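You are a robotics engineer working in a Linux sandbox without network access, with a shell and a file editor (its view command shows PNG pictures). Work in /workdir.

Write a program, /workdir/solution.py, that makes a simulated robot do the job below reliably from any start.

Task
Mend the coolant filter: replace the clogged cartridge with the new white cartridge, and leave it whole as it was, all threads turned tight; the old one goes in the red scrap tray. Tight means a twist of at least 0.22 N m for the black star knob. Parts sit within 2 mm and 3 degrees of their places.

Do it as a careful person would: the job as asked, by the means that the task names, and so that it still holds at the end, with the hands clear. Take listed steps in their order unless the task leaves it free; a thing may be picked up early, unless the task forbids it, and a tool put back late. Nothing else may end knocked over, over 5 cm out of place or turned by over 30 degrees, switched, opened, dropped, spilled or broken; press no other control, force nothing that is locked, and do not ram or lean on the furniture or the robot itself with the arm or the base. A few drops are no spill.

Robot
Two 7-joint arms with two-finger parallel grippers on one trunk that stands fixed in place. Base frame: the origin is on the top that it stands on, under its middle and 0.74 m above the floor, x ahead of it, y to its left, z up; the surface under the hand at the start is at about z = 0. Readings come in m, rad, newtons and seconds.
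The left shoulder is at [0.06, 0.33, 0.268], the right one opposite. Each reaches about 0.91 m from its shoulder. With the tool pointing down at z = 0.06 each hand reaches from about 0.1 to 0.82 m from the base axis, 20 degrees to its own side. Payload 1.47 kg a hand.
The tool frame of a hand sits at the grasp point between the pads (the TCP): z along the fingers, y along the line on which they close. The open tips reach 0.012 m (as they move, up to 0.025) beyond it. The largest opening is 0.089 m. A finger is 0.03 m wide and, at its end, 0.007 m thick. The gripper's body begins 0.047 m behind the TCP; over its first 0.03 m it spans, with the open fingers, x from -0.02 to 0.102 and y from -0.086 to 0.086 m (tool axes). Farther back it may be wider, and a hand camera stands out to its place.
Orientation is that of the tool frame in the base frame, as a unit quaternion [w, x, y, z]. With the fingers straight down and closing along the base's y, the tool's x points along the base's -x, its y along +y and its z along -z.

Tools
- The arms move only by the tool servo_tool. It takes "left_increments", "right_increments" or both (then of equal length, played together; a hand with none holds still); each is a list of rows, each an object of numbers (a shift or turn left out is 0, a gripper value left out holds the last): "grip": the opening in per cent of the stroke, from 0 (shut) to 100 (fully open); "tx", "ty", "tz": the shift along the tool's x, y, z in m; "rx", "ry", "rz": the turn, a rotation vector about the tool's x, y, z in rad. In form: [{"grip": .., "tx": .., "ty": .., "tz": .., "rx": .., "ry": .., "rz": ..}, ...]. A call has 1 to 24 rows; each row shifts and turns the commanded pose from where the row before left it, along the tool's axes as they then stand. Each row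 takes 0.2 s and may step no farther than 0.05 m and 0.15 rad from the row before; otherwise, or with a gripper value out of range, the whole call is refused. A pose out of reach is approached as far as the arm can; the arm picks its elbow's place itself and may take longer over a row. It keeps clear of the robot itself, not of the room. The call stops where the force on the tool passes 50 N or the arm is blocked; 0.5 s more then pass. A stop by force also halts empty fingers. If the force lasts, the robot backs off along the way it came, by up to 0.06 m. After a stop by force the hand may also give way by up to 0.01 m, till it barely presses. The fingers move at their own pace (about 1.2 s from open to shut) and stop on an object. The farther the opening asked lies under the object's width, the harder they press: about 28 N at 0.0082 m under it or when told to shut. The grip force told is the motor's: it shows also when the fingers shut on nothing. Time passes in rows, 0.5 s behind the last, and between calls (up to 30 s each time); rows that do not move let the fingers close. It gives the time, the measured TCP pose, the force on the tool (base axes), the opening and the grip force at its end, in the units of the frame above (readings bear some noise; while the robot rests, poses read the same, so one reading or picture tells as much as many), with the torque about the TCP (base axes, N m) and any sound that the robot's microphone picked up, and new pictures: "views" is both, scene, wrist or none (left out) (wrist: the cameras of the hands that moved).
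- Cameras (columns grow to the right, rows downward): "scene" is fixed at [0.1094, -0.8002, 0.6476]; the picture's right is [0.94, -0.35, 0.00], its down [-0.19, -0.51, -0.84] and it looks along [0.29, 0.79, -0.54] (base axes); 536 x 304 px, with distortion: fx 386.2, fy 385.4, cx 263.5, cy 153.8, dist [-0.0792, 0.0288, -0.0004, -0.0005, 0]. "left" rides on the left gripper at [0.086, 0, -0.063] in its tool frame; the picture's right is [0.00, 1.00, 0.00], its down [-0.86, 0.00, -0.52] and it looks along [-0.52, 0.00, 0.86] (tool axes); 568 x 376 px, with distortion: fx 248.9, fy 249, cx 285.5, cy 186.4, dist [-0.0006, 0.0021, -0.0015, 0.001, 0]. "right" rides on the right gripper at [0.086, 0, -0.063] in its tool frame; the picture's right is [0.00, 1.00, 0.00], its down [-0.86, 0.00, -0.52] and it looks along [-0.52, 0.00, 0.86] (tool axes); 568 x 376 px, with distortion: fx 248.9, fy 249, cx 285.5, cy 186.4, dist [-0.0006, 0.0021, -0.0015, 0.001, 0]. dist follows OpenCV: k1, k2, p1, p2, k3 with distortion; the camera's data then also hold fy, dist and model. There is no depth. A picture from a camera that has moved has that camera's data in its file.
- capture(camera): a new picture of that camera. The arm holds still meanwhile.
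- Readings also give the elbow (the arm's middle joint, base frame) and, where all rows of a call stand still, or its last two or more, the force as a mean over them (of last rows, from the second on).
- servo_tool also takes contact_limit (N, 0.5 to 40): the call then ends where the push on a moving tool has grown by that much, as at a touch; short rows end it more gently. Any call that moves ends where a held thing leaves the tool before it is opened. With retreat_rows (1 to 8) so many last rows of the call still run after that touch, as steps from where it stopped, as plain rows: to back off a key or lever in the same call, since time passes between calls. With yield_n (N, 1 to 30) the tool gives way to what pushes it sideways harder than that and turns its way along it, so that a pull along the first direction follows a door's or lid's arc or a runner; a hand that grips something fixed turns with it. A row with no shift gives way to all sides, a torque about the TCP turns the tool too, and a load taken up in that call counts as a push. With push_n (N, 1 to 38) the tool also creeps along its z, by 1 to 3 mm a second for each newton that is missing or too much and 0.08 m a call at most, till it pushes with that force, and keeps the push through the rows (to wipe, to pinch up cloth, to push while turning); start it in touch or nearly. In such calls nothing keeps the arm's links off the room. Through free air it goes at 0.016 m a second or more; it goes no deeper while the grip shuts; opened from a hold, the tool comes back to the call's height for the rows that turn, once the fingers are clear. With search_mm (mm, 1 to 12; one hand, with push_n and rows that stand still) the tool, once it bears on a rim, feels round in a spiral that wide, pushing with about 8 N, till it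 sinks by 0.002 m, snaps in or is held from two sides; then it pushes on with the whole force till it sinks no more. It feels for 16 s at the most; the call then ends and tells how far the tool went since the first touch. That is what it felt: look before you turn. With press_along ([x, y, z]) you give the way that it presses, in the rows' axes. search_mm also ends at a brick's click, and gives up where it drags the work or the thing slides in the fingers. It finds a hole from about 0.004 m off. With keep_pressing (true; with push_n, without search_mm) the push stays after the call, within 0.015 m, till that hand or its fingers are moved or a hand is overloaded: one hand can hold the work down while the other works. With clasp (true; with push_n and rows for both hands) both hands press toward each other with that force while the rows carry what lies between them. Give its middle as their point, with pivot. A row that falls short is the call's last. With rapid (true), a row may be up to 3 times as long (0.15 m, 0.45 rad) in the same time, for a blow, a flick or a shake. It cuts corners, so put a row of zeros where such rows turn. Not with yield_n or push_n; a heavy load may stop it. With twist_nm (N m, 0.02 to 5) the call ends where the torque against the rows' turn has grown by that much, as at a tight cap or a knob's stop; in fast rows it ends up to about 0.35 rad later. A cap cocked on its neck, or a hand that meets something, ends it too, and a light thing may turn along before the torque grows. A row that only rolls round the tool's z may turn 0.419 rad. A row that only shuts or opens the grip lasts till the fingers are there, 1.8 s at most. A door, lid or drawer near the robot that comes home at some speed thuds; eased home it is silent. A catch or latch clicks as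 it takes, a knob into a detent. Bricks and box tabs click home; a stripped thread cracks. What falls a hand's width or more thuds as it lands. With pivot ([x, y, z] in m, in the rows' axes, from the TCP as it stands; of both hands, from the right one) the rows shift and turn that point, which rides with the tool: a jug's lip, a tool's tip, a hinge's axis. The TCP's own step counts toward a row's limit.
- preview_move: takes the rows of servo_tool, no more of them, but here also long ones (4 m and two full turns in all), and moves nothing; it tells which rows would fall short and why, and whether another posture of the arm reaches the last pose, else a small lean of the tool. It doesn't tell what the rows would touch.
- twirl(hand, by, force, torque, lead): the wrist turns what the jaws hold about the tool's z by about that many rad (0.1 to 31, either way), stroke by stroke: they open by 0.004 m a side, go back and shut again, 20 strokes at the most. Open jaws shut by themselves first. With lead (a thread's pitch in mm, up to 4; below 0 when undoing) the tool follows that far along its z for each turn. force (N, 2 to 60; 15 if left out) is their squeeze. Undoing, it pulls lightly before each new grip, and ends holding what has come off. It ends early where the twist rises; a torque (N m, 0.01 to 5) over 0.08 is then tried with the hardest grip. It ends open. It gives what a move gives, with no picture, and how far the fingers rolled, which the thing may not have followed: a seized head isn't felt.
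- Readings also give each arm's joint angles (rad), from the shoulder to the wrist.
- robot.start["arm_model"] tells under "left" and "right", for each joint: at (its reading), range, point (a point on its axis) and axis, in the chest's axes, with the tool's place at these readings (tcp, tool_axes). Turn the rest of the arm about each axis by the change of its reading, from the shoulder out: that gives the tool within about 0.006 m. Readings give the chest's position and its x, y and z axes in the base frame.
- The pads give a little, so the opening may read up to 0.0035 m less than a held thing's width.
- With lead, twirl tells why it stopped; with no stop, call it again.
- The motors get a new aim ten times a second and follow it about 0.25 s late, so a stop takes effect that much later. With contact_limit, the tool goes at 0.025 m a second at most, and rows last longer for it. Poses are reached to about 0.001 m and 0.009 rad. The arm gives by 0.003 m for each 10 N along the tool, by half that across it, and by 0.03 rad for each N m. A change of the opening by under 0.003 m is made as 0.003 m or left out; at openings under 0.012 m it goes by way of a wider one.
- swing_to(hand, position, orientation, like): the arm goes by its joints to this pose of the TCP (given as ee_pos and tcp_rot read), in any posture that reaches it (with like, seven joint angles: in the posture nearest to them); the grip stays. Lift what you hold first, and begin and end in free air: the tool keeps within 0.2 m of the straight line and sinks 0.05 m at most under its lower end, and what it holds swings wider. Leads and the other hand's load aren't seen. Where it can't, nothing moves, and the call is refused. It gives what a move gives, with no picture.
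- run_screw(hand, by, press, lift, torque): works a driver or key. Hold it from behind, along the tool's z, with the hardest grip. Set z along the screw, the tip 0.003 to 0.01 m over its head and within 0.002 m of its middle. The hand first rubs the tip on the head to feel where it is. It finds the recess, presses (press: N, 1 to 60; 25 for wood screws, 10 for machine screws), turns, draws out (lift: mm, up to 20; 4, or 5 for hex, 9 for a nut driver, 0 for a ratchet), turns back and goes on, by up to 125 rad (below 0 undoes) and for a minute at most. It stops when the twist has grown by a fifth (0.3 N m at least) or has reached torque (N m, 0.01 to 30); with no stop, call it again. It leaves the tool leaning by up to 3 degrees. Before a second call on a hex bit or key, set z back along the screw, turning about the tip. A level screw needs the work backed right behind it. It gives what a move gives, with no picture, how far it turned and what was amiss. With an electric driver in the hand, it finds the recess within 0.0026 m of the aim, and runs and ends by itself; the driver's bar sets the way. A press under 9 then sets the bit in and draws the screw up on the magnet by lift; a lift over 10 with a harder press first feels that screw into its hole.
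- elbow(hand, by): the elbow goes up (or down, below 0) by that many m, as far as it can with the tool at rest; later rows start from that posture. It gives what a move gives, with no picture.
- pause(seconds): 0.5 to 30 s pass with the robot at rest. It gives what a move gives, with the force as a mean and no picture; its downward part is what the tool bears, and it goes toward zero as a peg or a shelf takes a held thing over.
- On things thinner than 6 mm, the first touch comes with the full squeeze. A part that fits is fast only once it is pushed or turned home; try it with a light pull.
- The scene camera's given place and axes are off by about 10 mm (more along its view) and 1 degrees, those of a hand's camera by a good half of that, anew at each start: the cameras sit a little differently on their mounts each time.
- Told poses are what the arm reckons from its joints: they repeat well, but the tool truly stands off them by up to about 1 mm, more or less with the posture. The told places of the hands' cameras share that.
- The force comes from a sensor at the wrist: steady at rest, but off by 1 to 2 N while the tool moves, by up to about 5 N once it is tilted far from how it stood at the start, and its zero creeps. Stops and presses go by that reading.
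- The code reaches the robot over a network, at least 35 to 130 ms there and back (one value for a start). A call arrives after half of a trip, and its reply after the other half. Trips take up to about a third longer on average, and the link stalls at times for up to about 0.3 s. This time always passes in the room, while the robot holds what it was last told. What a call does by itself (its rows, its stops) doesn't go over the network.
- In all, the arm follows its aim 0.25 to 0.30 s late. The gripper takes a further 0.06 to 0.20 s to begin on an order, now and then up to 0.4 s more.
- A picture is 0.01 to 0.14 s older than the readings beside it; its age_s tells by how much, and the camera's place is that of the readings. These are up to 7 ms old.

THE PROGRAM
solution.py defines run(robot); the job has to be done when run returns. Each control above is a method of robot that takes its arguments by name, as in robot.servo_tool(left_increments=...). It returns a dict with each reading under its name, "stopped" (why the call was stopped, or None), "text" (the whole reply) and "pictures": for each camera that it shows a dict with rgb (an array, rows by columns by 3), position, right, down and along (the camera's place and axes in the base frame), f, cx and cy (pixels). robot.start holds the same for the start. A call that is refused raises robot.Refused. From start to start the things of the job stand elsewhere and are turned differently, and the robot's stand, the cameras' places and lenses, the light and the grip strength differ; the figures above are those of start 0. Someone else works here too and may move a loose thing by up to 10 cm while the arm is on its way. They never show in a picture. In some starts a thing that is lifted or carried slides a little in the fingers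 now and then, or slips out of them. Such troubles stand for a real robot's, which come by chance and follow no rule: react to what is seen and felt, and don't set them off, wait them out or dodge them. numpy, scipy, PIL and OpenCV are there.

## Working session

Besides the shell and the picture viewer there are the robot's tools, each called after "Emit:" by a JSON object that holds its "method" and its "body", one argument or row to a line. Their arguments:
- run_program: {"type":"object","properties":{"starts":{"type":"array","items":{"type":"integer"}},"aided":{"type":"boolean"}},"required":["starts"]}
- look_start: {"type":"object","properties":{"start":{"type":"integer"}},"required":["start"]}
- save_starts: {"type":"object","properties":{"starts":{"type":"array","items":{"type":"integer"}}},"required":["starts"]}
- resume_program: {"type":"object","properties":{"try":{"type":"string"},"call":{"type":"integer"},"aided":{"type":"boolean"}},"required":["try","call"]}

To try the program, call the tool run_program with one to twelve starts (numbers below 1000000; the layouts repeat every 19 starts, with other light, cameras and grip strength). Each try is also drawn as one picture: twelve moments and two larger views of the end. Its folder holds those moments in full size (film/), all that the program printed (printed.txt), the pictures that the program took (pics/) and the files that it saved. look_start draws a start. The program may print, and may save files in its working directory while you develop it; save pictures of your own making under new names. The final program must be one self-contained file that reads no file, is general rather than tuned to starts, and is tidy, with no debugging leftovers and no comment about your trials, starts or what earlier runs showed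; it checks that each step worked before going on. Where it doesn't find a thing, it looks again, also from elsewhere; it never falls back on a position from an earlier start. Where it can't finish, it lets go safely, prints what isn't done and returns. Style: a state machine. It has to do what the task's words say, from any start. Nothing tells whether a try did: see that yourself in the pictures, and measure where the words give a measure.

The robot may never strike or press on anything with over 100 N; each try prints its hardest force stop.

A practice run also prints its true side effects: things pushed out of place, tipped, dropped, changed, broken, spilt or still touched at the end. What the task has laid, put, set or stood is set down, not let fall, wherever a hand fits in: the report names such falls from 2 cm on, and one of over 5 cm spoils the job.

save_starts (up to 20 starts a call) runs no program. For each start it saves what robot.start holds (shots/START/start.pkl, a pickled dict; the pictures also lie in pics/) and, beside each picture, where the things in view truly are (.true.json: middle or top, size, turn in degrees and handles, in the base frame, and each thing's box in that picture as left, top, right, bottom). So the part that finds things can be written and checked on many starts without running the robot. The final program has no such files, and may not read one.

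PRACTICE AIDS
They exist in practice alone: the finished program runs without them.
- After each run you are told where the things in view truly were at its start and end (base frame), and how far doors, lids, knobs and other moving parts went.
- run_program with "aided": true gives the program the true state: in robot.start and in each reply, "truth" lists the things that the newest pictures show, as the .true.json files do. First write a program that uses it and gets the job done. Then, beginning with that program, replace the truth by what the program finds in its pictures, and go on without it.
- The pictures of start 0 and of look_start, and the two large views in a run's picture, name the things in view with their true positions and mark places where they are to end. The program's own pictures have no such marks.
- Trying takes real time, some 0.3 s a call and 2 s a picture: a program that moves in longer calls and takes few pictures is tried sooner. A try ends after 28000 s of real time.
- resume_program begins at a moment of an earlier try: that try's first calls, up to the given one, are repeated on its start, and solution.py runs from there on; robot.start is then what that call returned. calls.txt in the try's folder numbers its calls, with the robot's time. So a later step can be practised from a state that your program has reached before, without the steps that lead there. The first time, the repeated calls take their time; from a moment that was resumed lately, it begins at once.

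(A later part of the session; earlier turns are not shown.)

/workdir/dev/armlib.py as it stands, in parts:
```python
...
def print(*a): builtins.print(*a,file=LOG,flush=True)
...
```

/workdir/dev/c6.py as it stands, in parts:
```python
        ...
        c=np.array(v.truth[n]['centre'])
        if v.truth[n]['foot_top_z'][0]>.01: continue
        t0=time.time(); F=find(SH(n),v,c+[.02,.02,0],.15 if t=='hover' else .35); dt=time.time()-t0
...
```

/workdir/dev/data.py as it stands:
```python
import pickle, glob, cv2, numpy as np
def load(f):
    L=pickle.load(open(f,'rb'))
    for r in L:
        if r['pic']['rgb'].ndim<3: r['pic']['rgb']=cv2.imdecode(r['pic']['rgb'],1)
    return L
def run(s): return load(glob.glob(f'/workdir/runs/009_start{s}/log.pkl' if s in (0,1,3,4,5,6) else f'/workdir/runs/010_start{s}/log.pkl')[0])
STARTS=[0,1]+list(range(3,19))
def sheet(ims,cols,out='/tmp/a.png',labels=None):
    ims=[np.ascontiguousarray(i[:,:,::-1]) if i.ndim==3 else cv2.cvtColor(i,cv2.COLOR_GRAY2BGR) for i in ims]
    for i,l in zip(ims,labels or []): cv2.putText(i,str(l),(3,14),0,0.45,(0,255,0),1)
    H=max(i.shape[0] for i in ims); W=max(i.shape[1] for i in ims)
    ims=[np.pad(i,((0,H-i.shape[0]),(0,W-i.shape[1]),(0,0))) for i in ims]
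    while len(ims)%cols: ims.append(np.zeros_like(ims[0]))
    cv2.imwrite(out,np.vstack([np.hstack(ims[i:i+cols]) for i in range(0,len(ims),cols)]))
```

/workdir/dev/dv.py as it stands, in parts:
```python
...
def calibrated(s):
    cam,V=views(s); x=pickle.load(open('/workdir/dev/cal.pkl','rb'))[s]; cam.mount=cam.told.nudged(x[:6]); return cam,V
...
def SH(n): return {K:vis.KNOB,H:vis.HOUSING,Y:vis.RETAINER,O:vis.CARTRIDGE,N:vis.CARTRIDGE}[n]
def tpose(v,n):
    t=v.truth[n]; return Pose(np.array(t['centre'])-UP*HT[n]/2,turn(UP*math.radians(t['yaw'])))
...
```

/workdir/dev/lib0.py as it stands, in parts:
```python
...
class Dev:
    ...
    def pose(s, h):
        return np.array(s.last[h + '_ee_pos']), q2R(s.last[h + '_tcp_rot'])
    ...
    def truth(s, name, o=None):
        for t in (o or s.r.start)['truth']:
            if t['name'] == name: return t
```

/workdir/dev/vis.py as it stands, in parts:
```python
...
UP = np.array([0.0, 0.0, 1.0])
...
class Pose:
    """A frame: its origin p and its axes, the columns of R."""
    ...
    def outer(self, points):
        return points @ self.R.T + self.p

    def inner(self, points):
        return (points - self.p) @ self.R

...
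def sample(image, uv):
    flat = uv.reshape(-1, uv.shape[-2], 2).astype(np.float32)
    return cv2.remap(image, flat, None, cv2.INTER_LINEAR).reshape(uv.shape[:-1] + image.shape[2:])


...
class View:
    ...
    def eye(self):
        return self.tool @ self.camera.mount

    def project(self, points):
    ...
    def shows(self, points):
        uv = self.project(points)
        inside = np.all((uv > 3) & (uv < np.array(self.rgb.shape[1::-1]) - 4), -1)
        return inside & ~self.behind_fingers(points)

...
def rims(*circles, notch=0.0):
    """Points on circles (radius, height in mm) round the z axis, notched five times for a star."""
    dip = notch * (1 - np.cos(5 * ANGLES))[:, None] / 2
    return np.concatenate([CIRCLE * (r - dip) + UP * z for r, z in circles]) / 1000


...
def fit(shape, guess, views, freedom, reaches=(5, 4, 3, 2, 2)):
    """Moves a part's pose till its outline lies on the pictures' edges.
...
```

View /tmp/a.png

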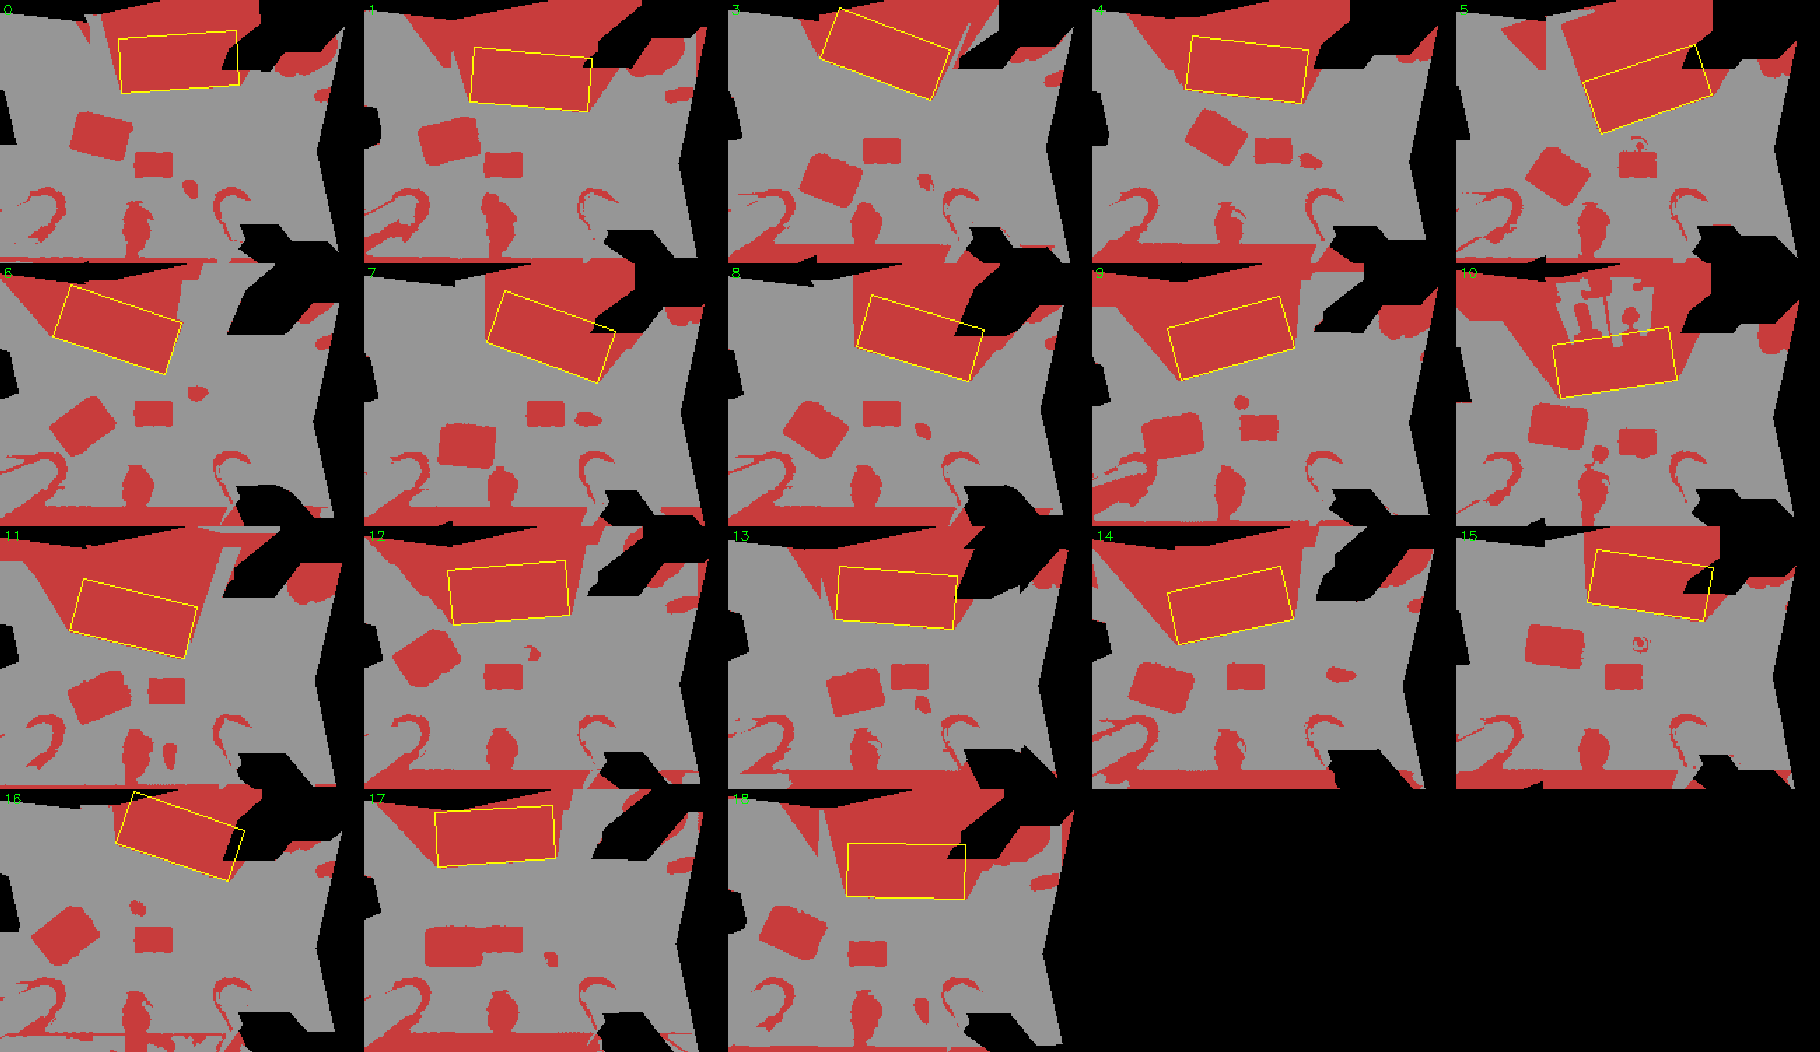

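```bash
cd /workdir; grep -rh -m3 -A3 "fall short\|in reach" runs/00[78]*/printed.txt runs/00[2-6]*/printed.txt | cut -c1-420 | head -14; grep -rh -m1 -o "the commanded pose now l.*" runs/00[2-8]*/printed.txt | head -3 | cut -c1-300; grep -rh -o "[^ ]* [^ ]* [^ ]* left the tool.*" runs/010*/full.txt | head -2
cd dev; cat > c9.py <<'EOF'
from dv import *
from dataclasses import replace
def tint(v,pose):
    P=pose.outer(rims((20,15),(20,25),(20,35),(20,45)))
    s=v.eye.p-P; rad=pose.inner(P)*[1,1,0]@pose.R.T
    ok=((s*rad).sum(1)>0.15*.02*np.linalg.norm(s,axis=1))&v.shows(P)
    if ok.sum()<10: return np.nan
    c=np.median(sample(v.rgb,v.project(P[ok])),0); return (c[0]-c[2])/(c[0]+c[2])
for s in STARTS:
    cam,V=calibrated(s); rod=np.r_[V[0].truth[K]['centre'][:2],0]+np.r_[pickle.load(open('cal.pkl','rb'))[s][6:8],0]; out=[]
    SEAT={K:.131,H:.042,Y:.101,O:.042,N:.042}
    for v in V:
        t,_,n=v.tag.partition(' ')
        if t=='end': t,n='fitted',K
        if t in('hover','fitted') and v.truth[n]['foot_top_z'][0]>.03:
            sh=SH(n) if n==K else replace(SH(n),marks=[])
            g=Pose(rod+UP*SEAT[n],tpose(v,n).R); F=np.eye(6)[[0,1,2,5]]*[.0001,.0005,.005,1,1,.3]
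            p,q=fit(sh,g,[v],F); out.append('%s%s %+.1f %.2f'%(t[0],n.split()[-1][:3],(p.p[2]-SEAT[n])*1e3,q))
    tn=[tint(v,tpose(v,N)) for v in V if v.tag in('survey','hover '+N) and N in v.truth]; to=[tint(v,tpose(v,O)) for v in V if v.tag in('parked '+O,'hover '+O)]
    print(s,' | '.join(out),'tint',np.round([np.nanmin(tn),np.nanmax(tn)],2),np.round(to,2))
EOF
python3 c9.py
```

```text
every row is in reach
(-0.002, -0.11) -180 {'stopped': None, 'right hand would fall short': 'row 1, 2 (row 1: joint 1, 7 at its end (1 is at the shoulder); short by 0.033 m and 0.524 rad; another posture of the arm reaches the last pose)'}
(-0.002, -0.11) -135 {'stopped': None, 'every row is in reach': ''}
(-0.002, -0.11) -90 {'stopped': None, 'right hand would fall short': "row 2 (row 2: the arm would meet the robot's body; short by 0.073 m and 0.0 rad; no clear posture reaches the last pose from here; it does with the tool turned by [0.262, 0.0, 0.0] rad about the base axes)"}
(-0.002, -0.11) -45 {'stopped': None, 'every row is in reach': ''}
(-0.002, -0.11) 0 {'stopped': None, 'every row is in reach': ''}
the commanded pose now lies on the row's line, as far along as the tool got
the commanded pose now lies on the row's line, as far along as the tool got
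the commanded pose now lies on the row's line, as far along as the tool got
the held thing left the tool; the commanded pose is now the measured one
the held thing left the tool; the commanded pose is now the measured one
0 hkno +0.4 0.74 | hhou +0.5 0.77 | hret +0.4 0.90 | hcar -0.2 0.72 | fcar -0.2 0.89 | fret +2.2 0.86 | fhou +1.0 0.72 | fkno +0.3 0.74 tint [0.   0.05] [0.52 0.71]
1 hkno +0.1 0.68 | hhou -0.5 0.66 | hret +0.2 0.87 | hcar -0.8 0.72 | fcar -1.1 0.88 | fret -1.3 0.88 | fhou -0.7 0.75 | fkno +0.3 0.68 tint [0.04 0.07] [0.6  0.73]
3 hkno +0.4 0.74 | hhou +0.0 0.81 | hret -0.6 0.83 | hcar -0.4 0.71 | fcar -0.9 0.89 tint [0.03 0.05] [0.52 0.72]
4 hkno -0.1 0.74 | hhou +0.0 0.81 | hret +0.4 0.89 | hcar -0.1 0.72 | fcar -0.6 0.87 | fret -0.6 0.85 | fhou -0.2 0.78 | fkno -0.1 0.75 tint [0.02 0.05] [0.52 0.71]
5 hkno -0.1 0.74 | hhou +0.5 0.87 | hret -0.3 0.88 | hcar +0.3 0.71 | fcar -0.5 0.90 | fret -0.9 0.86 | fhou +0.8 0.82 | fkno +0.3 0.70 tint [0.01 0.04] [0.56 0.8 ]
6 hkno +0.2 0.74 | hhou -0.2 0.85 | hret -0.2 0.90 | hcar -0.4 0.73 | fcar -0.9 0.90 | fret -0.8 0.86 | fhou -0.7 0.84 | fkno +0.0 0.68 tint [0.04 0.06] [0.55 0.79]
7 hkno +0.2 0.77 | hhou +0.1 0.83 | hret -0.5 0.88 | hcar -0.5 0.76 | fcar -0.9 0.89 | fret -1.0 0.86 | fhou -0.4 0.86 | fkno -0.0 0.73 tint [0.04 0.05] [0.57 0.66]
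8 hkno -0.4 0.77 | hhou -0.4 0.86 | hret -0.2 0.88 | hcar -0.2 0.72 tint [0.04 0.06] [0.55 0.75]
9 hkno -0.0 0.73 | hhou +0.4 0.77 | hret +0.5 0.86 | hcar +0.1 0.74 | fcar -0.5 0.89 | fret +1.5 0.88 | fhou +0.3 0.81 | fkno +0.2 0.73 tint [0.04 0.06] [0.6  0.81]
10 hkno -0.3 0.77 tint [0.03 0.05] []
11 hkno -1.5 0.76 | hhou -0.3 0.80 | hret -1.2 0.87 | hcar -0.2 0.74 | fcar +0.2 0.89 | fret -0.4 0.88 | fhou +0.8 0.79 | fkno +0.3 0.73 tint [0.   0.02] [0.52 0.72]
12 hkno +0.1 0.76 | hhou +0.2 0.82 | hret +0.1 0.88 | hcar -0.5 0.72 tint [0.05 0.06] [0.58 0.78]
13 hkno -0.0 0.72 tint [0.01 0.02] []
14 hkno +0.0 0.73 | hhou +0.7 0.80 | hret +0.3 0.85 | hcar +0.5 0.72 | fcar +0.2 0.92 | fret -0.6 0.83 | fhou +0.4 0.82 | fkno +0.4 0.72 tint [0.04 0.05] [0.53 0.89]
15 hkno -0.0 0.73 | hhou +0.2 0.79 | hret -0.5 0.89 | hcar -0.4 0.71 | fcar +0.8 0.89 | fret +0.7 0.89 | fhou +0.3 0.78 | fkno -0.0 0.75 tint [0.04 0.04] [0.57 0.68]
16 hkno +0.1 0.75 | hhou +0.2 0.85 | hret -0.2 0.87 | hcar -0.3 0.71 | fcar +0.7 0.91 | fret +0.4 0.89 | fhou +1.1 0.85 | fkno -0.4 0.76 tint [0.05 0.05] [0.5  0.74]
17 hkno -0.1 0.76 | hhou +0.3 0.75 | hret -0.6 0.76 | hcar +0.2 0.67 | fcar +0.2 0.85 | fret -0.4 0.69 | fhou +1.0 0.82 | fkno -0.2 0.71 tint [0.05 0.06] [0.55 0.74]
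18 hkno -0.0 0.72 | hhou +0.2 0.80 | hret -0.0 0.87 | hcar -0.2 0.72 | fcar +0.6 0.85 | fret +0.3 0.88 | fhou +0.5 0.80 | fkno +0.0 0.73 tint [0.05 0.07] [0.58 0.71]
```

```bash
cd /workdir; ls; ls dev; cat dev/vis.py
```

```text
dev
pics
runs
shots
solution.py
start0
armlib.py
c1.py
c2.py
c3.py
c4.py
c5.py
c6.py
c7.py
c8.py
c9.py
cal.pkl
data.py
dv.py
e1.py
e2.py
e3.py
e4.py
e5.py
e6.py
e7.py
e8.py
e9.py
lib0.py
mont.py
ov.py
vis.py
import math
from dataclasses import dataclass, field

import cv2
import numpy as np
from scipy.optimize import least_squares
from scipy.spatial.transform import Rotation

UP = np.array([0.0, 0.0, 1.0])


def turn(rotvec):
    return Rotation.from_rotvec(rotvec).as_matrix()


def rotvec_of(matrix):
    return Rotation.from_matrix(matrix).as_rotvec()


def wrap(angle):
    return (angle + math.pi) % (2 * math.pi) - math.pi


class Pose:
    """A frame: its origin p and its axes, the columns of R."""

    def __init__(self, p, R=None):
        self.p = np.array(p, float)
        self.R = np.eye(3) if R is None else R

    def __matmul__(self, other):
        return Pose(self.outer(other.p), self.R @ other.R)

    def inverse(self):
        return Pose(-self.R.T @ self.p, self.R.T)

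    def outer(self, points):
        return points @ self.R.T + self.p

    def inner(self, points):
        return (points - self.p) @ self.R

    def nudged(self, twist):
        return Pose(self.p + twist[:3], turn(twist[3:]) @ self.R)


TONES = {
    'dark': (-0.33, -0.33, -0.33),
    'blue': (-1.0, 0.0, 1.0),
    'yellow': (0.5, 0.5, -1.0),
    'red': (1.0, -0.5, -0.5),
}


class Camera:
    def __init__(self):
        s, c = 0.5165, 0.8563
        self.told = Pose([0.086, 0.0, -0.063], np.array([[0, -c, -s], [1, 0, 0], [0, -s, c]]))
        self.mount = self.told
        self.white = np.array([110.0, 110.0, 110.0])
        self.zoom = 1.0


def sample(image, uv):
    flat = uv.reshape(-1, uv.shape[-2], 2).astype(np.float32)
    return cv2.remap(image, flat, None, cv2.INTER_LINEAR).reshape(uv.shape[:-1] + image.shape[2:])


def fingertip(opening):
    """How far the tips reach past the TCP: they swing back as the fingers open."""
    return np.interp(opening, [0.0, 0.02, 0.042, 0.056, 0.072, 0.089], [0.025, 0.025, 0.024, 0.0216, 0.018, 0.012])


def finger_boxes(opening):
    tip, inside = fingertip(opening), opening / 2
    boxes = []
    for half, near, far, back, front in ((0.016, -0.0005, 0.008, -0.06, 0.001), (0.016, 0.0, 0.014, -0.06, -0.018),
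                                         (0.019, 0.004, 0.028, -0.09, -0.04), (0.019, 0.0, 0.055, -0.12, -0.06)):
        low, high = np.array([-half, inside + near, tip + back]), np.array([half, inside + far, tip + front])
        boxes += [(low, high), (low * [1, -1, 1], high * [1, -1, 1])]
    return boxes


class View:
    def __init__(self, camera, picture, tool, opening):
        self.camera, self.picture, self.tool, self.opening = camera, picture, tool, opening
        self.rgb = (picture['rgb'] / camera.white).astype(np.float32)
        self.light = cv2.GaussianBlur(self.rgb.max(2), (0, 0), 3) + 0.15
        self.slopes = {}

    @property
    def eye(self):
        return self.tool @ self.camera.mount

    def project(self, points):
        local = self.eye.inner(points)
        x, y = np.moveaxis(local[..., :2] / np.maximum(local[..., 2:], 0.01), -1, 0)
        lens = self.picture
        k1, k2, p1, p2, _ = lens['dist']
        rr = x * x + y * y
        radial = (1 + k1 * rr + k2 * rr * rr) * self.camera.zoom
        u = x * radial + 2 * p1 * x * y + p2 * (rr + 2 * x * x)
        v = y * radial + 2 * p2 * x * y + p1 * (rr + 2 * y * y)
        return np.stack([u * lens['f'] + lens['cx'], v * lens['fy'] + lens['cy']], -1)

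    def shows(self, points):
        uv = self.project(points)
        inside = np.all((uv > 3) & (uv < np.array(self.rgb.shape[1::-1]) - 4), -1)
        return inside & ~self.behind_fingers(points)

    def behind_fingers(self, points):
        """Tells for each point whether a finger stands between it and the camera."""
        eye = self.camera.mount.p
        rays = self.tool.inner(points) - eye
        rays[np.abs(rays) < 1e-9] = 1e-9
        hidden = np.zeros(points.shape[:-1], bool)
        for low, high in finger_boxes(self.opening):
            a, b = (low - eye) / rays, (high - eye) / rays
            enter, leave = np.minimum(a, b).max(-1), np.maximum(a, b).min(-1)
            hidden |= (enter < leave) & (enter < 1) & (leave > 0)
        return hidden

    def tone(self, name):
        return self.rgb @ np.float32(TONES[name])

    def contrast(self, name, uv, normals, blur=0.7):
        if (name, blur) not in self.slopes:
            image = cv2.GaussianBlur(self.tone(name), (0, 0), blur)
            self.slopes[name, blur] = np.dstack(np.gradient(image)[::-1]) * max(1.0, blur)
        return -(sample(self.slopes[name, blur], uv) * normals).sum(-1)


ANGLES = np.linspace(0, 2 * math.pi, 60, endpoint=False)
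CIRCLE = np.stack([np.cos(ANGLES), np.sin(ANGLES), 0 * ANGLES], 1)


def rims(*circles, notch=0.0):
    """Points on circles (radius, height in mm) round the z axis, notched five times for a star."""
    dip = notch * (1 - np.cos(5 * ANGLES))[:, None] / 2
    return np.concatenate([CIRCLE * (r - dip) + UP * z for r, z in circles]) / 1000


@dataclass
class Shape:
    pieces: list
    marks: list
    tone: str = 'dark'
    rests: tuple = (0,)
    star: bool = False

    @property
    def points(self):
        return np.concatenate([points for _, points in self.pieces])

    @property
    def height(self):
        return self.points[:, 2].max()

    def middle(self, pose):
        return pose.outer(UP * self.height / 2)

    def resting(self, xy, floor, tilt=0.0, heading=0.0):
        """The pose with the part's middle over xy and its top tilted toward the heading."""
        R = turn(UP * heading) @ turn([0, tilt, 0]) @ turn(UP * math.pi / 5)
        return Pose([*(xy[:2] - R[:2, 2] * self.height / 2), floor - (self.points @ R[2]).min()], R)


KNOB = Shape([('dark', rims((9.1, 0), (9.1, 12))), ('dark', rims((16.5, 11.2), (18.3, 13), (18.3, 21.1), (16.5, 22.9), notch=4))],
             [('yellow', 5.8, 23, 1)], 'dark', (0, 63, 90, 180), True)
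HOUSING = Shape([('blue', rims((27.8, 0), (27.8, 84.4), (24.1, 88.4)))], [('dark', 4.4, 88.5, 1), ('dark', 25, 0, -1)], 'blue', (0, 90, 180))
RETAINER = Shape([('yellow', rims((8, 0), (8, 5.4))), ('yellow', rims((17.8, 5.4), (17.8, 9.3))), ('yellow', rims((10.6, 9.3), (10.6, 20.4), (9.6, 21.4)))],
                 [('dark', 4.3, 21.2, 1), ('dark', 4.3, 0, -1)], 'yellow', (0, 121, 180))
CARTRIDGE = Shape([('dark', rims((20.9, 0), (20.9, 4.6))), (None, rims((20, 4.6), (20, 59.4))), ('dark', rims((20.9, 59.4), (20.9, 64)))],
                  [('dark', 8.8, 64, 1), ('dark', 8.8, 0, -1)], 'dark', (0, 90))


def outline(shape, pose, view, spacing=3.0, occluded=True):
    """The edges that a part should show: a list of (tone, points, outward normals in the picture)."""
    eye = view.eye.p
    hulls, edges = [], []
    for tone, local in shape.pieces:
        points = pose.outer(local)
        uv = view.project(points)
        order = cv2.convexHull(uv.astype(np.float32), returnPoints=False)[:, 0]
        hulls.append((tone, points[order], uv[order]))
    for tone, radius, height, side in shape.marks:
        points = pose.outer(rims((radius, height)))
        sight = eye - points[0]
        if side * (sight @ pose.R[:, 2]) > 0.25 * np.linalg.norm(sight):
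            uv = view.project(points)
            order = cv2.convexHull(uv.astype(np.float32), returnPoints=False)[:, 0]
            hulls.append((tone, points[order], uv[order]))
    sides = [np.roll(uv, -1, 0) - uv for _, _, uv in hulls]
    lengths = [np.linalg.norm(side, axis=1) + 1e-9 for side in sides]
    outward = [side[:, ::-1] * [1, -1] / length[:, None] for side, length in zip(sides, lengths)]
    for i, (tone, corners, corner_uv) in enumerate(hulls):
        if tone is None:
            continue
        ends = np.cumsum(lengths[i])
        along = np.linspace(0, ends[-1], max(12, int(ends[-1] / spacing)), endpoint=False)
        k = np.searchsorted(ends, along)
        rest = ((ends[k] - along) / lengths[i][k])[:, None]
        points = corners[k] * rest + np.roll(corners, -1, 0)[k] * (1 - rest)
        uv, keep = view.project(points), view.shows(points) if occluded else np.ones(len(points), bool)
        for j, (other, _, other_uv) in enumerate(hulls[:len(shape.pieces)] if i < len(shape.pieces) else []):
            if abs(j - i) == 1:
                free = ((uv[:, None] - other_uv) * outward[j]).sum(2).max(1) > 0.3
                if other != tone:
                    free |= (pose.inner(points)[:, :2] * ((eye - points) @ pose.R)[:, :2]).sum(1) > 0
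                keep &= free
        if keep.any():
            edges.append((tone, points[keep], outward[i][k][keep]))
    return edges


def edge_offsets(view, tone, uv, normals, reach):
    """For each point the offset (px) and the contrast of the best edge along its normal."""
    steps = np.arange(-reach - 0.5, reach + 0.6, 0.5)
    contrast = view.contrast(tone, uv[:, None] + steps[:, None] * normals[:, None], normals[:, None])
    contrast /= sample(view.light, uv)[:, None]
    middle = contrast[:, 1:-1]
    peaks = np.where((middle >= contrast[:, :-2]) & (middle > contrast[:, 2:]), middle, 0)
    k = (peaks * np.exp(-0.5 * (steps[1:-1] / reach) ** 2)).argmax(1)
    row = np.arange(len(uv))
    before, at, after = contrast[row, k], contrast[row, k + 1], contrast[row, k + 2]
    shift = np.clip(0.5 * (after - before) / np.maximum(2 * at - before - after, 1e-6), -1, 1)
    return steps[k + 1] + 0.5 * shift, peaks[row, k]


SHARP = 0.04


def fit(shape, guess, views, freedom, reaches=(5, 4, 3, 2, 2)):
    """Moves a part's pose till its outline lies on the pictures' edges.

    The rows of freedom are the twists that the pose may take, each as long as is to be expected.
    Gives the pose and the share of the outline that was found.
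    """
    amounts, pose, share = np.zeros(len(freedom)), guess, 0.0
    for reach in reaches:
        slopes, offsets, contrasts = [], [], []
        for view in views:
            for tone, points, normals in outline(shape, pose, view):
                uv = view.project(points)
                moves = freedom[:, None, :3] + np.cross(freedom[:, None, 3:], points - pose.p)
                slopes.append(((view.project(points + 0.01 * moves) - uv) * normals).sum(2).T / 0.01)
                offset, contrast = edge_offsets(view, tone, uv, normals, reach)
                offsets.append(offset)
                contrasts.append(contrast)
        if not slopes:
            return pose, 0.0
        slopes, offsets = np.concatenate(slopes), np.concatenate(offsets)
        trust = np.clip(np.concatenate(contrasts) / SHARP, 0, 1)
        step = np.zeros(len(freedom))
        for _ in range(4):
            weights = trust ** 2 / (1 + ((offsets - slopes @ step) / (0.35 * reach)) ** 2) ** 2
            weighted = slopes.T * weights
            step = np.linalg.solve(weighted @ slopes + np.eye(len(step)), weighted @ offsets - amounts)
        amounts += step
        pose = guess.nudged(amounts @ freedom)
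        share = float(np.mean(trust * np.exp(-0.5 * (offsets - slopes @ step) ** 2)))
    return pose, share


def table_grid(low, high, cell, z=0.0):
    x, y = np.meshgrid(np.arange(low[0], high[0], cell), np.arange(low[1], high[1], cell), indexing='ij')
    return np.dstack([x, y, np.full_like(x, z)])


def blobs(view, tone, around, span, z, radius, count):
    """The places on a level where the picture shows patches of a tone, the plainest first."""
    cell = 0.004
    grid = table_grid(around[:2] - span, around[:2] + span, cell, z)
    seen = view.shows(grid).astype(np.float32)
    uv = view.project(grid)
    value = sample(view.tone(tone) / view.light, uv) if tone != 'dark' else -np.log(sample(view.rgb.max(2), uv) + 0.1)

    def mean(width):
        return cv2.GaussianBlur(value * seen, (0, 0), width / cell) / (cv2.GaussianBlur(seen, (0, 0), width / cell) + 1e-3)

    response = (mean(0.4 * radius) - mean(1.5 * radius)) * seen
    peaks = (response == cv2.dilate(response, np.ones((9, 9)))) & (response > 0.05)
    return grid[peaks][np.argsort(-response[peaks])[:count]]


def sliding(shape, pose):
    """The freedom of a part that rests on a level surface."""
    twists = np.eye(6)[[0, 1, 5]] * [0.006, 0.006, 0, 0, 0, 0.3]
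    if abs(pose.R[2, 2]) < 0.99:
        across = np.cross(UP, pose.R[:, 2])
        twists = np.vstack([twists, np.r_[UP * 0.001, 0, 0, 0], np.r_[0, 0, 0, 0.05 * across]])
    twists[:, :3] += np.cross(twists[:, 3:], pose.p - shape.middle(pose))
    return twists


def match(shape, view, place, floor, rests, span=0.03):
    """Tries every way that a part can rest near a place; gives the likeliest poses."""
    shifts = table_grid([-span, -span], [span + 1e-6, span + 1e-6], 0.003).reshape(-1, 1, 3)
    depth = np.linalg.norm(place - view.eye.p)
    blur = max(1.0, round(0.0015 * view.picture['f'] / depth))
    found = []
    for tilt in rests:
        headings = range(0, 360, 15) if tilt % 180 else range(0, 72, 18) if shape.star else [0]
        scored = []
        for heading in headings:
            pose = shape.resting(place, floor, math.radians(tilt), math.radians(heading))
            hits = []
            for tone, points, normals in outline(shape, pose, view, 0.004 * view.picture['f'] / depth, occluded=False):
                uv = view.project(points + shifts)
                hits.append(np.clip(view.contrast(tone, uv, normals, blur) / sample(view.light, uv) / (1.5 * SHARP), -0.5, 1))
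            score = np.concatenate(hits, 1).mean(1)
            scored.append((score.max(), Pose(pose.p + shifts[score.argmax(), 0], pose.R)))
        found += sorted(scored, key=lambda entry: -entry[0])[:4 if tilt % 180 else 1]
    return [pose for score, pose in found if score > 0.3]


def find(shape, view, around, span, floor=0.0, rests=None, count=6):
    """All likely poses of a part within a square of the bench, as (share of its outline found, pose), the best first."""
    radius = shape.points[:, 0].max()
    z = floor + 0.7 * shape.height
    found = []
    for place in blobs(view, shape.tone, around, span, z, radius, count):
        for guess in match(shape, view, place, floor, rests or shape.rests, min(0.036, 0.6 * shape.height)):
            pose, share = fit(shape, guess, [view], sliding(shape, guess))
            found.append((share, pose))
    return sorted(found, key=lambda entry: -entry[0])
```

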